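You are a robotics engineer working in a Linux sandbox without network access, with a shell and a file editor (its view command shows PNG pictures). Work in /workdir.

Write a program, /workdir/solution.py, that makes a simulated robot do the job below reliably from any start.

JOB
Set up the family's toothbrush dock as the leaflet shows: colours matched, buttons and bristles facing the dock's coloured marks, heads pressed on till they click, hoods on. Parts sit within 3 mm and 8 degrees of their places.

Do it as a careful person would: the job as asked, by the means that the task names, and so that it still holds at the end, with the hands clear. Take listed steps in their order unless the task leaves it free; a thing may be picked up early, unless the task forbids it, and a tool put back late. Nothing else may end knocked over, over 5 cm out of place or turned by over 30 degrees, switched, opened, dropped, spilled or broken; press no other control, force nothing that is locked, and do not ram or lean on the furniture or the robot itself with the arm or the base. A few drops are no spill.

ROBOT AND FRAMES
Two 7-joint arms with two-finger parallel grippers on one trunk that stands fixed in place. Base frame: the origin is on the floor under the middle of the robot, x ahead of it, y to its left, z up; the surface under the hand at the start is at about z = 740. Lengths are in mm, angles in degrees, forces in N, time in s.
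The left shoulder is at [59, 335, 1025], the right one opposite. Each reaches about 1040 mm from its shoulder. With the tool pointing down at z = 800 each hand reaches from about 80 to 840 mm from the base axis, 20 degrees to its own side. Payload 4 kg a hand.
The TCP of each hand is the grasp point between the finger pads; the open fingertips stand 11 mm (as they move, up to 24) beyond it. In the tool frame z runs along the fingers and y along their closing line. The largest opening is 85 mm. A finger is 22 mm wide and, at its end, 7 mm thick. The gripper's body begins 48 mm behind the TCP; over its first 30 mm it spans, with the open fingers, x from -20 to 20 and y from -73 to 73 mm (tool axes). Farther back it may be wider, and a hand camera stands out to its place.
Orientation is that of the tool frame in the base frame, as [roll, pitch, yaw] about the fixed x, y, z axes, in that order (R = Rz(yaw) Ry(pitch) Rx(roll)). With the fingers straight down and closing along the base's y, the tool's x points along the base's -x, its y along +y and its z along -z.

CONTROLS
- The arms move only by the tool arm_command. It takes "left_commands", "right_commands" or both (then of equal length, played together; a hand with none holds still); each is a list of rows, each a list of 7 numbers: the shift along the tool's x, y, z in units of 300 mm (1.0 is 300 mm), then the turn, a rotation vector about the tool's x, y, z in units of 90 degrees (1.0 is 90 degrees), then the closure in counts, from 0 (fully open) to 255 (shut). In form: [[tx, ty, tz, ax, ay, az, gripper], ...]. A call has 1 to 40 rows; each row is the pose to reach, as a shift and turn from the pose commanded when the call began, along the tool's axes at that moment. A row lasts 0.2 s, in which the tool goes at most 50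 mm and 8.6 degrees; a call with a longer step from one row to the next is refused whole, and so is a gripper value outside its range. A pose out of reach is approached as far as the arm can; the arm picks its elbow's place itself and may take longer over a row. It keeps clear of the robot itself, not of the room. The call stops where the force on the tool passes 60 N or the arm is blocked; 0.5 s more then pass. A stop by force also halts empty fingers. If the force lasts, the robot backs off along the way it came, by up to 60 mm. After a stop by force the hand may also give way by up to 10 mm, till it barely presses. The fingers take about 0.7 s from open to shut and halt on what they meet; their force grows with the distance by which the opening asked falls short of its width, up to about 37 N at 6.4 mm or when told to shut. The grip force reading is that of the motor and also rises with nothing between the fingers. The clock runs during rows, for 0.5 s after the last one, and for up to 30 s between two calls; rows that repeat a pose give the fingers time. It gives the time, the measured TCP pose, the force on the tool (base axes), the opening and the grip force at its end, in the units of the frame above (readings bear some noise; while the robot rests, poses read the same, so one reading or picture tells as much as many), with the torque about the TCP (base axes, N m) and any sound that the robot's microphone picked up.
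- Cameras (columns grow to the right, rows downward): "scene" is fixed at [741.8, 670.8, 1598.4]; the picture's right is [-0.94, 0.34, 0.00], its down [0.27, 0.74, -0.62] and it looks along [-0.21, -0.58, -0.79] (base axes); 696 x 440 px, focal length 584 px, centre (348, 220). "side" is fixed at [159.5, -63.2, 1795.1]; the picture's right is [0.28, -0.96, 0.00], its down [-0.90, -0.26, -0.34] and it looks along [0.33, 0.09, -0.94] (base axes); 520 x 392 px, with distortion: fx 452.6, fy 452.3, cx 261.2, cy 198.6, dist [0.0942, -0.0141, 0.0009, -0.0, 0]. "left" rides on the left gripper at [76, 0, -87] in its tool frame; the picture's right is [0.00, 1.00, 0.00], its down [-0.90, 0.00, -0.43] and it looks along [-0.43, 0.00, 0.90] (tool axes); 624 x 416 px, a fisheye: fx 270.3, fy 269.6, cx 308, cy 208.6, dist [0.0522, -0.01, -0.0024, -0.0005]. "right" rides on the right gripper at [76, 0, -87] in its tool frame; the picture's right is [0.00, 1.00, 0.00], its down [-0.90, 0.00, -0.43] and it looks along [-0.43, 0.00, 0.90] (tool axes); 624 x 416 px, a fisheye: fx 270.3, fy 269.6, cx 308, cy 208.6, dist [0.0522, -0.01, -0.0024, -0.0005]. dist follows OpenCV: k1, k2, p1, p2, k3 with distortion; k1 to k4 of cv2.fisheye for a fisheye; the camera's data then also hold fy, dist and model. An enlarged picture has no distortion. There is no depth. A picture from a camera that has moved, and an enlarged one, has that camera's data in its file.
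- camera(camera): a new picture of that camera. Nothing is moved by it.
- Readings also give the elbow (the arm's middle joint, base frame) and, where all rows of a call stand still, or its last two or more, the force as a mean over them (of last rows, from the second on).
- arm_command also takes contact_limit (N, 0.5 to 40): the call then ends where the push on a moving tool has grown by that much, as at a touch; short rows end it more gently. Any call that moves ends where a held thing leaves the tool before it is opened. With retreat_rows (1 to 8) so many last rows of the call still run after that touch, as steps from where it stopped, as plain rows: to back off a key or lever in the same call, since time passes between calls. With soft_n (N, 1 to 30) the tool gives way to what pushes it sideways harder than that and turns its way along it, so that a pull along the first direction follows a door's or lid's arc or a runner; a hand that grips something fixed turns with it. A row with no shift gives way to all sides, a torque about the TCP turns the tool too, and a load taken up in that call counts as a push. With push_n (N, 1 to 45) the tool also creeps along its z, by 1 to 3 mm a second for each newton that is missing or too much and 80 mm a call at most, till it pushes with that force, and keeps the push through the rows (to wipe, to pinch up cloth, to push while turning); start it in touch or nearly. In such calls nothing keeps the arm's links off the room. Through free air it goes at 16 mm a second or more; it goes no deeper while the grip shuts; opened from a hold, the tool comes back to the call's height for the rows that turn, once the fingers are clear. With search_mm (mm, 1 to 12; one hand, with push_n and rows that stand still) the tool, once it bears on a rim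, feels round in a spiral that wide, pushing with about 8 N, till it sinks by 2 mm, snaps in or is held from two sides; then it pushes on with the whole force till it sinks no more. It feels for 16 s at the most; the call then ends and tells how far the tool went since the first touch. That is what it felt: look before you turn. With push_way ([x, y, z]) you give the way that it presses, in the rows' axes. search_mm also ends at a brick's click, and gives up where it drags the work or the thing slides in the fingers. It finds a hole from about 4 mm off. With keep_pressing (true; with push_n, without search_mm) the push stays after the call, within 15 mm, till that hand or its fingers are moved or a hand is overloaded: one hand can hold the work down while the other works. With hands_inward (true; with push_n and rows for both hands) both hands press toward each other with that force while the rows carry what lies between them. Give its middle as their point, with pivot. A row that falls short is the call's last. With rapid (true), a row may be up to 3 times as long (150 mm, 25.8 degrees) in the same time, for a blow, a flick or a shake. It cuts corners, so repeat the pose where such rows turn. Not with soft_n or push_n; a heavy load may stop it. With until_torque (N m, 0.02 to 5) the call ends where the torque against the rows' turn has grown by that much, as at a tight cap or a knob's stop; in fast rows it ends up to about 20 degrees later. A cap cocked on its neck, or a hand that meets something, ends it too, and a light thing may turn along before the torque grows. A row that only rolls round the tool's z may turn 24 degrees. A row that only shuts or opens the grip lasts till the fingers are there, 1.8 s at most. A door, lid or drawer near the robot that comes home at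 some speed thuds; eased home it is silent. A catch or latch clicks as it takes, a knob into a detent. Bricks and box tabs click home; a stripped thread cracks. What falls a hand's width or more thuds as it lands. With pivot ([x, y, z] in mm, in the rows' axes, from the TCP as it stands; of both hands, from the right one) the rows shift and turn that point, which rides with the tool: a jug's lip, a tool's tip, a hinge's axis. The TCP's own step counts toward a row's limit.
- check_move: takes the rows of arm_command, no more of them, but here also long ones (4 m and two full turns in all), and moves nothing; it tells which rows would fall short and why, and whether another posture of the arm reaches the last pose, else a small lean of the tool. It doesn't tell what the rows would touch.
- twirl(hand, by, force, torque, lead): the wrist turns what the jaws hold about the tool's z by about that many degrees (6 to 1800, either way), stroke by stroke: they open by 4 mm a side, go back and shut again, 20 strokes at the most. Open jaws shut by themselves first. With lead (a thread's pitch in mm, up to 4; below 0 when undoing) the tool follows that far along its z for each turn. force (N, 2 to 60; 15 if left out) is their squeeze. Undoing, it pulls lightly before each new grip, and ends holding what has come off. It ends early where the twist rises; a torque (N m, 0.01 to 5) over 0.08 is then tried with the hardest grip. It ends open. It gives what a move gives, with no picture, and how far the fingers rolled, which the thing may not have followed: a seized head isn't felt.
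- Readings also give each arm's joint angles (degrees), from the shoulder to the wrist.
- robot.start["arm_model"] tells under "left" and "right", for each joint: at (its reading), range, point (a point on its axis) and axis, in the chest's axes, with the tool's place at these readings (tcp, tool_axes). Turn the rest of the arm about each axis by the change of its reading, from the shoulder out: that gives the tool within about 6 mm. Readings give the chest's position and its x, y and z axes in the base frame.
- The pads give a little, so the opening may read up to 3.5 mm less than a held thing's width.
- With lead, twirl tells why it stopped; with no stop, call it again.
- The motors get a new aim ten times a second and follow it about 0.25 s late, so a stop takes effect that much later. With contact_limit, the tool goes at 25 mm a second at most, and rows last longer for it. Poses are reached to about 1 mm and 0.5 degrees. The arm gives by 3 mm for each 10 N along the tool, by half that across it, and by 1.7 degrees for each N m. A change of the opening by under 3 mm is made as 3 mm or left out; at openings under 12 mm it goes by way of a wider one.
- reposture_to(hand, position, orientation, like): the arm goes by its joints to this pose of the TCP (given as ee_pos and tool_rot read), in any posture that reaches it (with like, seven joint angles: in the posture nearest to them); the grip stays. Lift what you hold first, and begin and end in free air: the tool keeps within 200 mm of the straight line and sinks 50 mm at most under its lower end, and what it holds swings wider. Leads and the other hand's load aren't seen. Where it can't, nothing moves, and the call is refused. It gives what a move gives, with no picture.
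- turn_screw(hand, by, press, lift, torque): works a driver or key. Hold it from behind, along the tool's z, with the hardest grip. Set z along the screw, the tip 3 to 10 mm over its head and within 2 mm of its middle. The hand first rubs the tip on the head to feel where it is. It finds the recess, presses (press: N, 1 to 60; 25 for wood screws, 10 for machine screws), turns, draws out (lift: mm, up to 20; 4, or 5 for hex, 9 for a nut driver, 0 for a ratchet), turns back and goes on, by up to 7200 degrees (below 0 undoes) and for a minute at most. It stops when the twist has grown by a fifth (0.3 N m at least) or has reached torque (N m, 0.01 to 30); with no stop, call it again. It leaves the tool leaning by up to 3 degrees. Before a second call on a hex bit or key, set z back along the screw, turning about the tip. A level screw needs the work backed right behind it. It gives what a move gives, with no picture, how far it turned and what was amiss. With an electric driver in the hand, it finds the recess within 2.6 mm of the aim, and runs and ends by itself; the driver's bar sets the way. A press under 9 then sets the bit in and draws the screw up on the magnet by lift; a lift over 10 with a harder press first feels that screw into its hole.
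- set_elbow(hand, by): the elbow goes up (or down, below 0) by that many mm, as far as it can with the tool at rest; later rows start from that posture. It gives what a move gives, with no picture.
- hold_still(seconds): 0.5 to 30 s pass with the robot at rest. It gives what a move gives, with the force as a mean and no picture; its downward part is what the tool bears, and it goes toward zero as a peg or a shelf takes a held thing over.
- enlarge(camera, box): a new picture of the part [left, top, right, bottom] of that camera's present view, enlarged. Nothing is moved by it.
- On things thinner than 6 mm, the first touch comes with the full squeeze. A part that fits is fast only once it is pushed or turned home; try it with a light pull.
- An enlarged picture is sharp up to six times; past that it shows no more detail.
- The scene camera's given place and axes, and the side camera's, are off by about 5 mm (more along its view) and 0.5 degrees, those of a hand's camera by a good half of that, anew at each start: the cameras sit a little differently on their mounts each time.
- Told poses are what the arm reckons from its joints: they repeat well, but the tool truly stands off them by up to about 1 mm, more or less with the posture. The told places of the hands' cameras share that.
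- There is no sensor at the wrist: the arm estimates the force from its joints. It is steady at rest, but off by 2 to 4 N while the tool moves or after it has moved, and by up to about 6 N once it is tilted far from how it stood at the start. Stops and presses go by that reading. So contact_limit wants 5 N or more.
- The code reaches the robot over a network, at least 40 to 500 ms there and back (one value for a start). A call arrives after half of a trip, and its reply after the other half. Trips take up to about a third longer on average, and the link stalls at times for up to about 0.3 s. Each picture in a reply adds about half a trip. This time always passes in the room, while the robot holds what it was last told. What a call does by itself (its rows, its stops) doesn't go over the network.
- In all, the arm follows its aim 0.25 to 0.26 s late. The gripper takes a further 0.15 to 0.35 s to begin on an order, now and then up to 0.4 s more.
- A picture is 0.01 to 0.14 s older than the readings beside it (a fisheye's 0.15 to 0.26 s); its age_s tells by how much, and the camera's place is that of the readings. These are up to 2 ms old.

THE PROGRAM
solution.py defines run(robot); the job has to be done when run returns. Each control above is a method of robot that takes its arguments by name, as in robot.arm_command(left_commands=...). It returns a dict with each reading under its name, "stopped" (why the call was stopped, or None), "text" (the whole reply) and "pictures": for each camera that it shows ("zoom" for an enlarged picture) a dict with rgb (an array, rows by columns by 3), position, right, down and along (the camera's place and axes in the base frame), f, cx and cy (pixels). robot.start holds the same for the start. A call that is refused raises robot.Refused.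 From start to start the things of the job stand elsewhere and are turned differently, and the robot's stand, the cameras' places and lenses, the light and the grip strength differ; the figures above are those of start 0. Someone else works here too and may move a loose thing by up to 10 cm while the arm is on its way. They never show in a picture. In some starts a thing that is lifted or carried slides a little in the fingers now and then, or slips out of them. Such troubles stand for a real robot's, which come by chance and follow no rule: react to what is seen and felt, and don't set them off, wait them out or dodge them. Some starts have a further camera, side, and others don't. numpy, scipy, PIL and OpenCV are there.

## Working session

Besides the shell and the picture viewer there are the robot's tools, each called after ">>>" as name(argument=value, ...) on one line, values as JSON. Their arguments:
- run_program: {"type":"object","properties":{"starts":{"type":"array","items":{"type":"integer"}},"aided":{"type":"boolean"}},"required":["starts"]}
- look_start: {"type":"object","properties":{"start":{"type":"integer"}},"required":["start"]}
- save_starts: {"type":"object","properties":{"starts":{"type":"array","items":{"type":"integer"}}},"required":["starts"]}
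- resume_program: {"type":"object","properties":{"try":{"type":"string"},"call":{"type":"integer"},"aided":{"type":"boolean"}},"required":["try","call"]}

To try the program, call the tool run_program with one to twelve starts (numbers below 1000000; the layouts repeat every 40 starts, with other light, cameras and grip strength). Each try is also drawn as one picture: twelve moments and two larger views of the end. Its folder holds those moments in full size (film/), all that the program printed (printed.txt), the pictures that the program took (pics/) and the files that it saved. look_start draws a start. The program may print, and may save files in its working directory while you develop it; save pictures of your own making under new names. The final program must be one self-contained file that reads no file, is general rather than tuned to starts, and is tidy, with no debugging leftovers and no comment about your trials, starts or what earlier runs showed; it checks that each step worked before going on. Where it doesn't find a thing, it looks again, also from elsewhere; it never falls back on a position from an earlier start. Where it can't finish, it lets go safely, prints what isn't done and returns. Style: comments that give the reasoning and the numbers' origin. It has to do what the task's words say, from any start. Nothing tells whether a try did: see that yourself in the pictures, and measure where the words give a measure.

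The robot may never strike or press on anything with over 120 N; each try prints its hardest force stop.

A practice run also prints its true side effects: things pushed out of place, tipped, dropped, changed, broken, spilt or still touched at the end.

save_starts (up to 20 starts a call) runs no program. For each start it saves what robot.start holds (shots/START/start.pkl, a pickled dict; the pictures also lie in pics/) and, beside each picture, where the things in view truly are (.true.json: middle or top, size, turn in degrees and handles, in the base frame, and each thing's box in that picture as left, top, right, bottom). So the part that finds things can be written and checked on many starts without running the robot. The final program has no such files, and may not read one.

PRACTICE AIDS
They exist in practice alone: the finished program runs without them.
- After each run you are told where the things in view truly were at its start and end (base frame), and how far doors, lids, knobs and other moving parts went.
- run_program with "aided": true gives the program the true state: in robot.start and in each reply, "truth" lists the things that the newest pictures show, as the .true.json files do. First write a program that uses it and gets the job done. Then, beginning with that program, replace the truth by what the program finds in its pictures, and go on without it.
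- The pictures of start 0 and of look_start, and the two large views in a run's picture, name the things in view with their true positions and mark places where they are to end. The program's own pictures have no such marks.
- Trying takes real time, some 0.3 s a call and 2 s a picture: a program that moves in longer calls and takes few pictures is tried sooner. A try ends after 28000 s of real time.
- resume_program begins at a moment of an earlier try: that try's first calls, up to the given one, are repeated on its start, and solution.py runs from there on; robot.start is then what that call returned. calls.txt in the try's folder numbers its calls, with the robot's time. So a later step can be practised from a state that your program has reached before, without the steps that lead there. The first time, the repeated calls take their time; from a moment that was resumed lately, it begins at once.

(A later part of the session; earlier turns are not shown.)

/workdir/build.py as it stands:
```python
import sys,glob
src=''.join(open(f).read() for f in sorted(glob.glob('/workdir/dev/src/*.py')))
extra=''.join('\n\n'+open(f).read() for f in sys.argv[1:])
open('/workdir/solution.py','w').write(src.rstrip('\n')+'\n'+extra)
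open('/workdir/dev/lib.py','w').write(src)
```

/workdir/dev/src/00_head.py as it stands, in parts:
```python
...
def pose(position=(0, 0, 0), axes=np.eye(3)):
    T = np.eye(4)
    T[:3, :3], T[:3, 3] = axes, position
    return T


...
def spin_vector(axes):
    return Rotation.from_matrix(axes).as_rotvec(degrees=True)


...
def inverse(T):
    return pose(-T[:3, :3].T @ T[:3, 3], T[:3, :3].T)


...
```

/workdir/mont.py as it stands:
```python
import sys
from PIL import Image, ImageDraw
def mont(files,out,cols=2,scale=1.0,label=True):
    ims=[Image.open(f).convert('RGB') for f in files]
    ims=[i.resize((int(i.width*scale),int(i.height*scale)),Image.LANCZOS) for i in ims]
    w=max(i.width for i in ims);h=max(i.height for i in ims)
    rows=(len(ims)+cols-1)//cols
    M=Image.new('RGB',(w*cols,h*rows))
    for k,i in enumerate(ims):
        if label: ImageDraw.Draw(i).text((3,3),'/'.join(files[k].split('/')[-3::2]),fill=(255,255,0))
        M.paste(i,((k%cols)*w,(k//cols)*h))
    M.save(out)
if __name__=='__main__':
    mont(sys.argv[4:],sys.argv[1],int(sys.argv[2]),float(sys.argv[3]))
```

View /tmp/a.png

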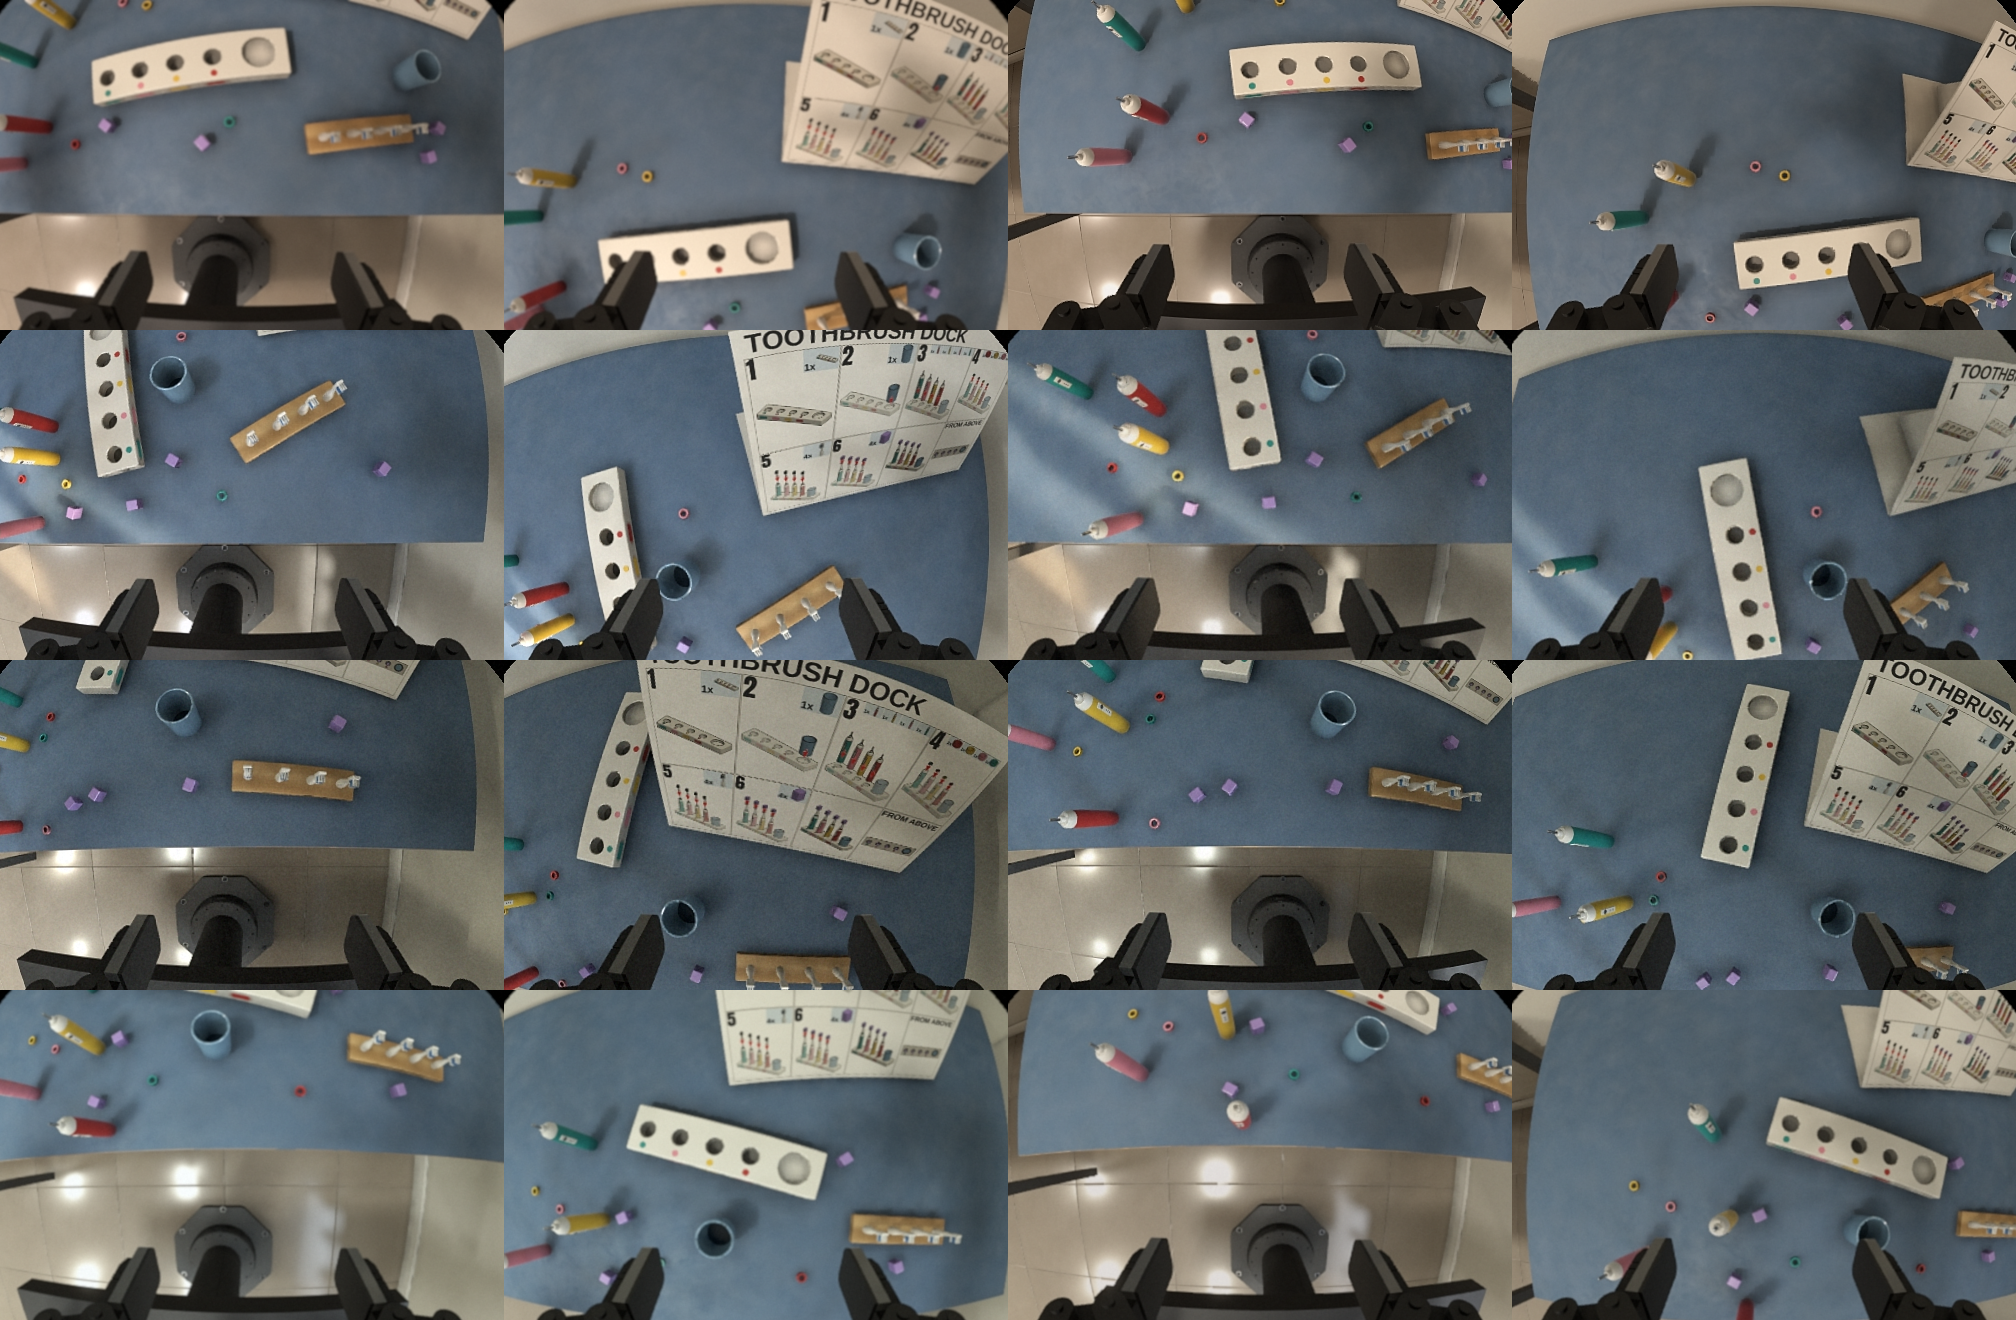

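View /tmp/b.png

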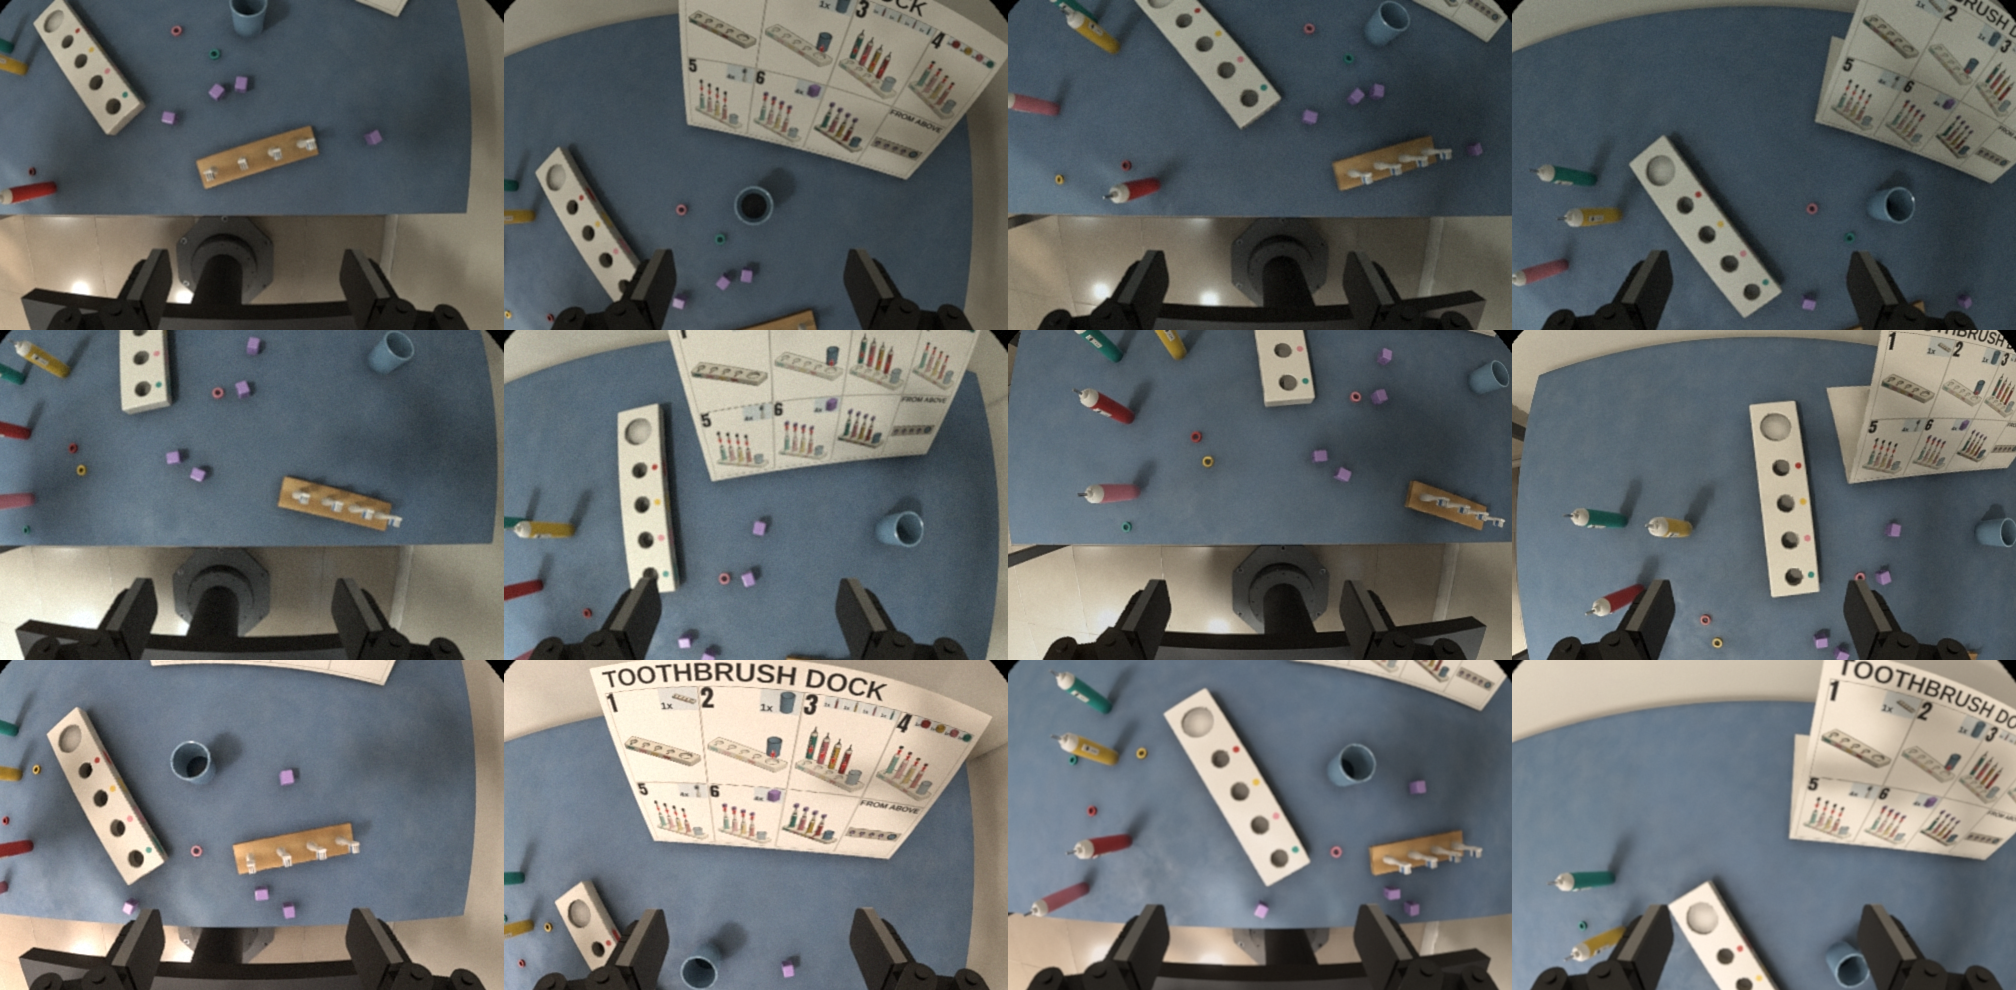

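```bash
cd /workdir && cat > /tmp/leaf.py <<'E'
import pickle,numpy as np,cv2
from scipy.optimize import least_squares
def ray(p,uv):
    K=np.array([[p['f'],0,p['cx']],[0,p['fy'],p['cy']],[0,0,1]])
    n=cv2.fisheye.undistortPoints(np.array([[uv]],float),K,np.array(p['dist']))[0,0]
    d=n[0]*np.array(p['right'])+n[1]*np.array(p['down'])+np.array(p['along']); return d/np.linalg.norm(d)
L=pickle.load(open('runs/010_start17/log.pkl','rb')); p=L[2]['pic']
o=np.array(p['position'])
r=[ray(p,uv) for uv in ((211,180),(446,198),(548,56),(145,7))]
A=o+r[0]*(742-o[2])/r[0][2];B=o+r[1]*(742-o[2])/r[1][2]
print(A,B,np.linalg.norm(A-B))
u=(B-A)/np.linalg.norm(B-A)
for P,d in((B,r[2]),(A,r[3])):
    t=((P-o)@u)/(d@u); Q=o+t*d; print(Q,Q-P,np.linalg.norm(Q-P))
L=pickle.load(open('runs/010_start6/log.pkl','rb')); p=L[2]['pic']
o=np.array(p['position'])
r=[ray(p,uv) for uv in ((670-444,825-660),(901-444,872-660),(1007-444,726-660))]
A=o+r[0]*(742-o[2])/r[0][2];B=o+r[1]*(742-o[2])/r[1][2]
print(A,B,np.linalg.norm(A-B))
u=(B-A)/np.linalg.norm(B-A)
for P,d in((B,r[2]),):
    t=((P-o)@u)/(d@u); Q=o+t*d; print(Q,Q-P,np.linalg.norm(Q-P))
print([ (t['name'],t['centre'],t['yaw']) for t in L[2]['truth']])
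E
python3 /tmp/leaf.py; python3 - <<'E'
import json,glob
names=set()
for f in glob.glob('/workdir/shots/*/pics/*.true.json'):
    d=json.load(open(f))
    for t in (d if isinstance(d,list) else d.get('things',d.get('truth',[]))): names.add(t['name'])
print(names)
E
python3 mont.py /tmp/m.png 4 0.7 shots/{1,3,4,8,9,11,12,14,15,16,18,19}/pics/000_scene.png
```

```text
[758.97706553  60.58048814 742.        ] [ 728.46101808 -365.30852499  742.        ] 426.9808902712232
[ 880.54125543 -376.20546667 1004.39511987] [152.08023735 -10.89694168 262.39511987] 303.477084570889
[ 908.58569229   49.86064374 1009.09553584] [149.60862677 -10.7198444  267.09553584] 306.32936772867214
[783.88471796  32.91021283 742.        ] [ 701.86532941 -388.06405241  742.        ] 428.8898600944554
[ 887.00137065 -424.13453499  987.29513313] [185.13604124 -36.07048258 245.29513313] 309.4287249399861
[('toothbrush dock', [881.0, 132.0, 757.0], -12.0), ('rinsing beaker', [638.0, -3.0, 780.0], 167.0), ('teal toothbrush handle', [760.0, 392.0, 825.0], -90.0), ('teal collar ring', [654.0, 297.0, 744.0], 104.0), ('bristle hood', [524.0, 155.0, 754.0], -127.0), ('pink toothbrush handle', [640.0, 525.0, 825.0], -156.0), ('pink collar ring', [467.0, 286.0, 744.0], 162.0), ('bristle hood', [528.0, -15.0, 754.0], -113.0), ('yellow toothbrush handle', [647.0, 352.0, 825.0], -6.0), ('yellow collar ring', [612.0, 449.0, 744.0], 93.0), ('bristle hood', [512.0, 207.0, 754.0], 37.0), ('red toothbrush handle', [480.0, 371.0, 825.0], -138.0), ('red collar ring', [696.0, 282.0, 744.0], -143.0), ('bristle hood', [637.0, -255.0, 754.0], -28.0), ('toothbrush head', [539.0, -107.0, 793.0], -93.0), ('toothbrush head', [536.0, -157.0, 793.0], -93.0)]
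{'pink collar ring', 'red collar ring', 'teal collar ring', 'teal toothbrush handle', 'toothbrush dock', 'toothbrush head', 'bristle hood', 'yellow collar ring', 'yellow toothbrush handle', 'red toothbrush handle', 'rinsing beaker', 'pink toothbrush handle'}
```

View /tmp/m.png

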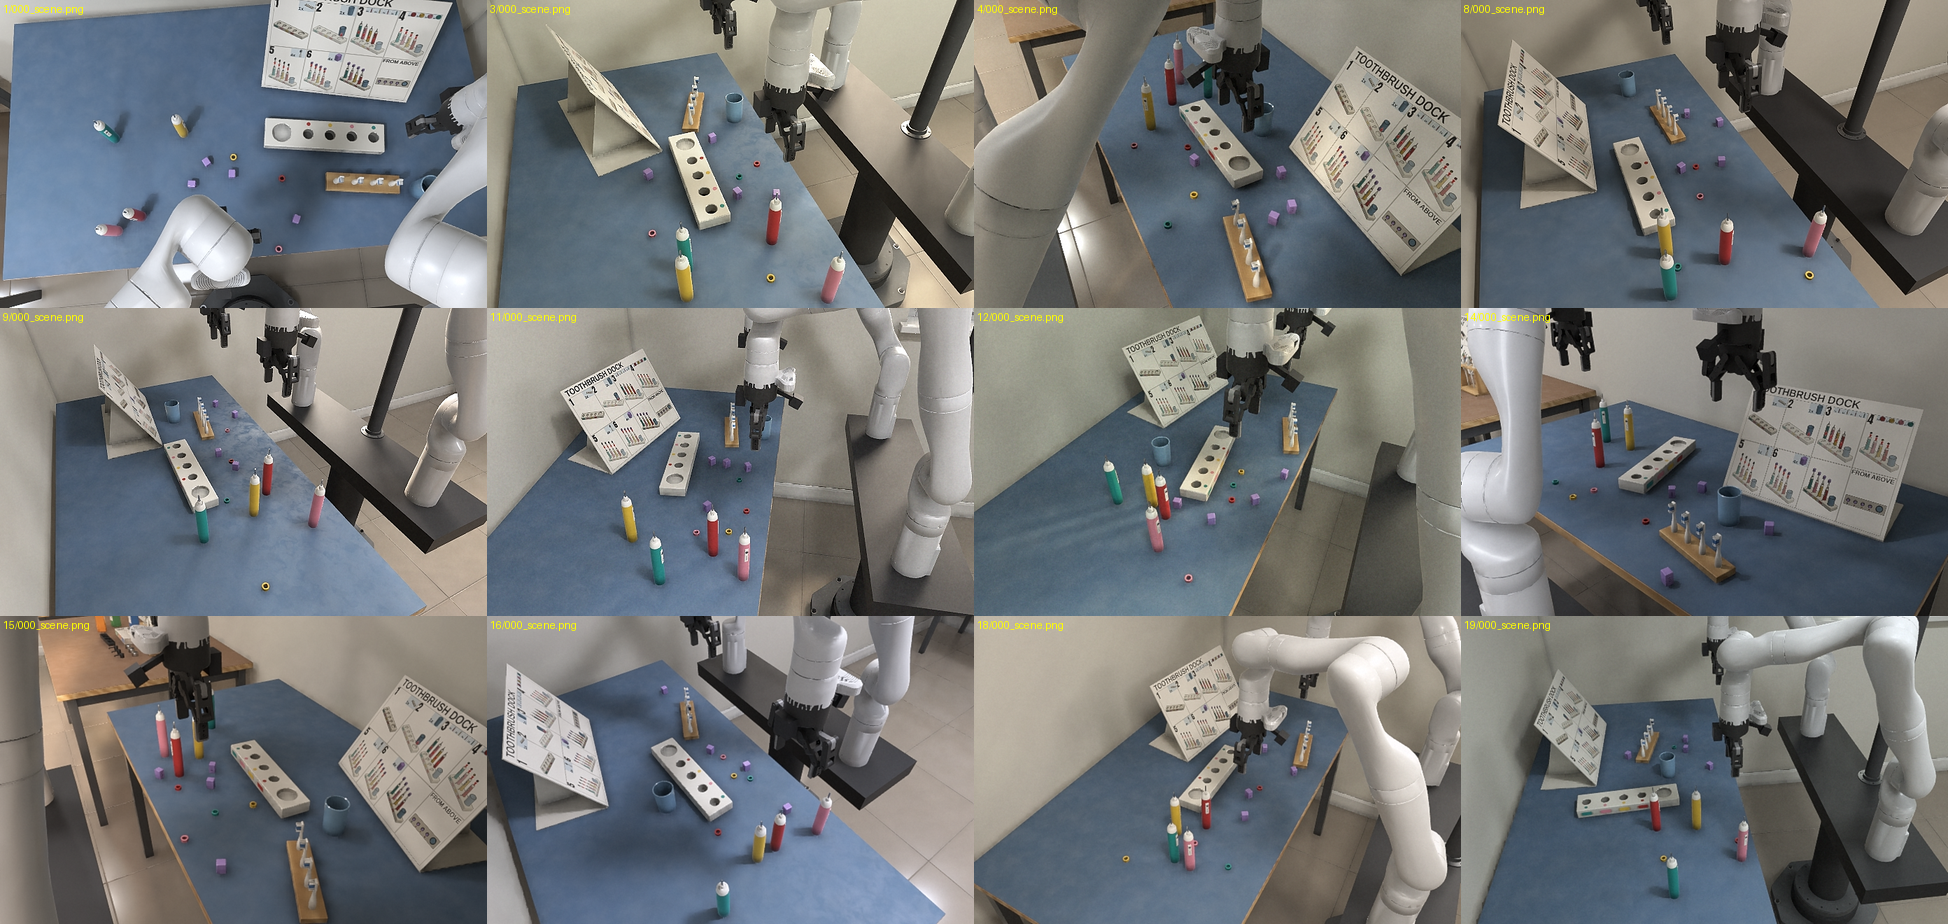

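```bash
cd /workdir && python3 build.py && cat > /tmp/m.py <<'E'
import sys; sys.path.insert(0,'/workdir/dev')
from lib import *
import pickle
np.set_printoptions(precision=2,suppress=True,linewidth=200)
def tool(r,h): return pose(r[h+'_ee_pos'],Rotation.from_euler('xyz',r[h+'_tool_rot'],degrees=True).as_matrix())
def cam(p): return pose(p['position'],np.array([p['right'],p['down'],p['along']]).T)
N=np.array([[0,1,0],[-0.9030,0,-0.4297],[-0.4297,0,0.9030]]).T
for s in range(8):
    r=pickle.load(open(f'shots/{s}/start.pkl','rb'))
    o=[]
    for h in('left','right'):
        M=inverse(tool(r,h))@cam(r['pictures'][h]); o+=[M[:3,3],spin_vector(N.T@M[:3,:3])]
    print(s,*o)
print(r['pictures']['left']['right'],r['left_tool_rot'])
for s in (0,6):
  for e in pickle.load(open(f'runs/010_start{s}/log.pkl','rb')):
    h=e['hand'];M=inverse(tool(e['last'],h))@cam(e['pic']); print(h,M[:3,3],spin_vector(N.T@M[:3,:3]),e['last'][h+'_joint angles'])
E
python3 /tmp/m.py
```

```text
0 [ 76.5    0.03 -86.8 ] [ 0.03 -0.11  0.04] [ 77.35   0.1  -86.94] [ 0.1  -0.06  0.  ]
1 [ 76.4  -0.4 -86.7] [-0.12 -0.02  0.01] [ 77.2    0.13 -87.1 ] [-0.17 -0.06  0.07]
2 [ 76.3   0.5 -86.5] [-0.09 -0.03  0.03] [ 75.8   0.9 -86.9] [-0.08 -0.02  0.01]
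3 [ 76.35  -0.1  -86.57] [-0.07  0.1   0.02] [ 75.7    0.53 -87.2 ] [-0.01  0.04  0.11]
4 [ 76.6  -0.1 -86.6] [-0.02 -0.01  0.  ] [ 77.     0.97 -86.9 ] [ 0.01  0.03 -0.04]
5 [ 75.65   0.33 -86.63] [ 0.02 -0.06  0.01] [ 75.05  -0.2  -86.93] [ 0.04 -0.01 -0.04]
6 [ 76.35  -0.28 -86.63] [0.02 0.04 0.12] [ 77.3    0.03 -87.1 ] [0.02 0.06 0.13]
7 [ 76.45  -0.05 -86.57] [-0.07  0.01 -0.08] [ 75.     0.48 -87.2 ] [-0.03 -0.09 -0.03]
[-0.  1. -0.] [-179.9, -0.1, -180.0]
right [ 75.3   -0.25 -87.14] [-0.06  0.02  0.  ] [-132.8, 3.6, -122.8, 102.4, 0.7, 65.1, 10.2]
right [ 75.2   -0.37 -87.4 ] [-0.07  0.06  0.01] [-117.1, -8.1, -146.5, 92.5, 3.2, 67.8, -31.3]
right [ 75.09  -0.51 -87.72] [-0.14  0.04 -0.01] [-141.5, -34.4, -145.4, 59.9, -14.7, 65.7, -10.0]
right [ 75.56  -0.6  -87.29] [-0.11  0.11  0.02] [-163.9, -30.2, -135.8, 70.1, -32.0, 64.9, 27.8]
right [ 75.31  -0.26 -87.42] [-0.15  0.02  0.05] [-108.5, -36.5, -127.0, 65.2, -17.6, 68.1, -27.0]
right [ 76.26  -1.14 -87.39] [-0.15 -0.09  0.04] [-137.2, -45.1, -151.6, 35.5, -26.9, 95.0, 42.7]
right [ 75.78   1.12 -87.17] [-0.03  0.13  0.01] [-128.7, -49.9, -120.1, 34.8, -33.7, 107.9, -86.7]
right [ 77.15  -0.49 -87.17] [-0.   -0.19  0.01] [-128.7, -45.0, -150.6, 34.8, -20.7, 102.9, 95.2]
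right [ 75.69  -0.36 -87.86] [-0.1   0.1   0.07] [-71.6, -34.3, -106.6, 93.3, -1.5, 42.3, -47.4]
left [ 76.35  -0.09 -86.81] [-0.11  0.1   0.09] [-131.9, 4.0, -122.2, 102.4, 1.0, 64.8, 9.9]
left [ 75.9    0.04 -86.91] [-0.12  0.1   0.07] [-117.9, -7.9, -147.6, 92.7, 3.4, 67.7, -31.4]
left [ 75.56   0.06 -86.53] [-0.12  0.06  0.09] [-141.7, -34.8, -145.4, 59.3, -14.8, 66.3, -9.9]
left [ 76.05   0.44 -86.9 ] [-0.15  0.02  0.03] [-163.0, -30.4, -134.4, 70.2, -32.6, 65.3, 28.1]
left [ 76.34  -0.01 -86.82] [-0.18  0.06  0.06] [-109.3, -26.2, -124.2, 81.6, -14.5, 59.2, -17.3]
left [ 76.19   0.02 -86.88] [-0.1  -0.1   0.08] [-134.0, -46.7, -120.7, 42.8, -30.0, 102.4, -76.5]
left [ 76.23   0.12 -86.88] [-0.05  0.11  0.11] [-142.3, -39.4, -147.6, 47.7, -28.4, 91.3, 55.3]
left [ 76.29  -0.16 -86.63] [ 0.06 -0.02 -0.  ] [-133.2, -39.2, -148.6, 46.8, -19.3, 97.9, 106.0]
left [ 76.23   0.3  -86.55] [-0.16  0.    0.01] [-60.2, -31.6, -84.7, 109.9, -13.8, 33.3, -26.1]
right [ 75.21   0.16 -86.97] [-0.08 -0.06  0.05] [-134.0, 3.5, -123.5, 102.3, 0.2, 65.1, 10.6]
right [ 75.28   0.51 -87.52] [-0.15 -0.05  0.1 ] [-117.3, -7.9, -147.4, 93.1, 3.8, 67.3, -32.0]
right [ 75.37   0.12 -87.33] [-0.12 -0.12  0.06] [-141.8, -34.9, -145.7, 59.3, -14.4, 66.1, -9.9]
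right [ 74.99   0.11 -87.19] [-0.11 -0.12  0.06] [-163.3, -30.3, -134.8, 70.2, -32.3, 65.3, 27.9]
right [ 75.32   0.12 -87.65] [-0.08 -0.08  0.06] [-132.7, -47.7, -131.9, 40.0, -26.8, 77.7, -18.3]
right [ 75.88  -1.   -87.26] [ 0.04 -0.11  0.12] [-144.0, -45.7, -147.6, 34.9, -31.0, 97.2, 50.6]
right [ 76.46   1.25 -87.44] [-0.2  -0.01  0.09] [-136.3, -50.8, -116.6, 34.2, -36.6, 107.6, -78.1]
right [ 76.91  -0.87 -86.84] [ 0.11 -0.02  0.09] [-139.6, -45.0, -152.5, 34.6, -19.2, 102.9, 105.0]
right [ 75.77   0.11 -87.65] [-0.1  -0.04  0.08] [-116.1, -54.3, -112.7, 51.2, -33.8, 54.7, -21.6]
left [ 76.32   0.1  -86.71] [-0.12 -0.14  0.05] [-133.5, 3.9, -123.4, 102.5, 0.6, 64.8, 10.3]
left [ 76.29  -0.09 -86.5 ] [-0.15 -0.07  0.03] [-117.3, -8.1, -147.4, 92.8, 3.9, 67.7, -31.9]
left [ 76.22   0.42 -86.77] [-0.13 -0.09  0.09] [-141.8, -34.9, -145.3, 59.3, -15.0, 66.2, -9.9]
left [ 76.23  -0.08 -86.36] [-0.11 -0.07  0.02] [-164.0, -30.0, -136.2, 70.2, -31.6, 64.7, 27.8]
left [ 76.15   0.22 -86.82] [-0.07 -0.11  0.01] [-151.6, -47.2, -134.8, 40.4, -32.0, 75.7, -0.7]
left [ 76.18  -0.07 -86.58] [ 0.01 -0.15  0.02] [-153.1, -49.4, -123.5, 34.4, -32.0, 103.4, -64.9]
left [ 76.33   0.06 -86.57] [-0.12 -0.01 -0.01] [-159.8, -45.7, -146.7, 35.4, -33.2, 99.4, 66.9]
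left [ 76.66   0.15 -86.6 ] [-0.09  0.03  0.04] [-154.0, -45.4, -147.7, 34.5, -23.1, 103.6, 121.9]
left [ 76.5    0.14 -86.39] [-0.1  -0.05  0.09] [-126.4, -47.2, -107.6, 72.6, -55.6, 45.8, 16.6]
```

```bash
cd /workdir
for d in 004 005 007 008 009; do echo $d $(ls runs/${d}_start0/pics/*zoom.png | xargs -n1 basename | cut -c1-3); done; cat runs/004_start0/pics/$(ls runs/004_start0/pics | grep zoom.json | head -1); python3 mont.py /tmp/m.png 8 0.38 runs/00{4,5,7,8,9}_start0/pics/*zoom.png
```

```text
004 009 014 019 024 030 031 036 037
005 006 007 012 013 018 019 024 025 030 031 032 037 038 039
007 009 012 018 031 035 040 052 056 061 073 077
008 084 086 089 091 098 099 106 115 118 124 127 129 131
009 142 145 153 154 158 160 164 165 170 171 175
{"position": [402.1, -211.0, 980.2], "right": [0.0002, 1.0, -0.0012], "down": [0.9029, 0.0003, 0.4298], "along": [0.4298, -0.0011, -0.9029], "f": 1338.1, "cx": 314.3, "cy": 309.7, "age_s": 0.18}
```

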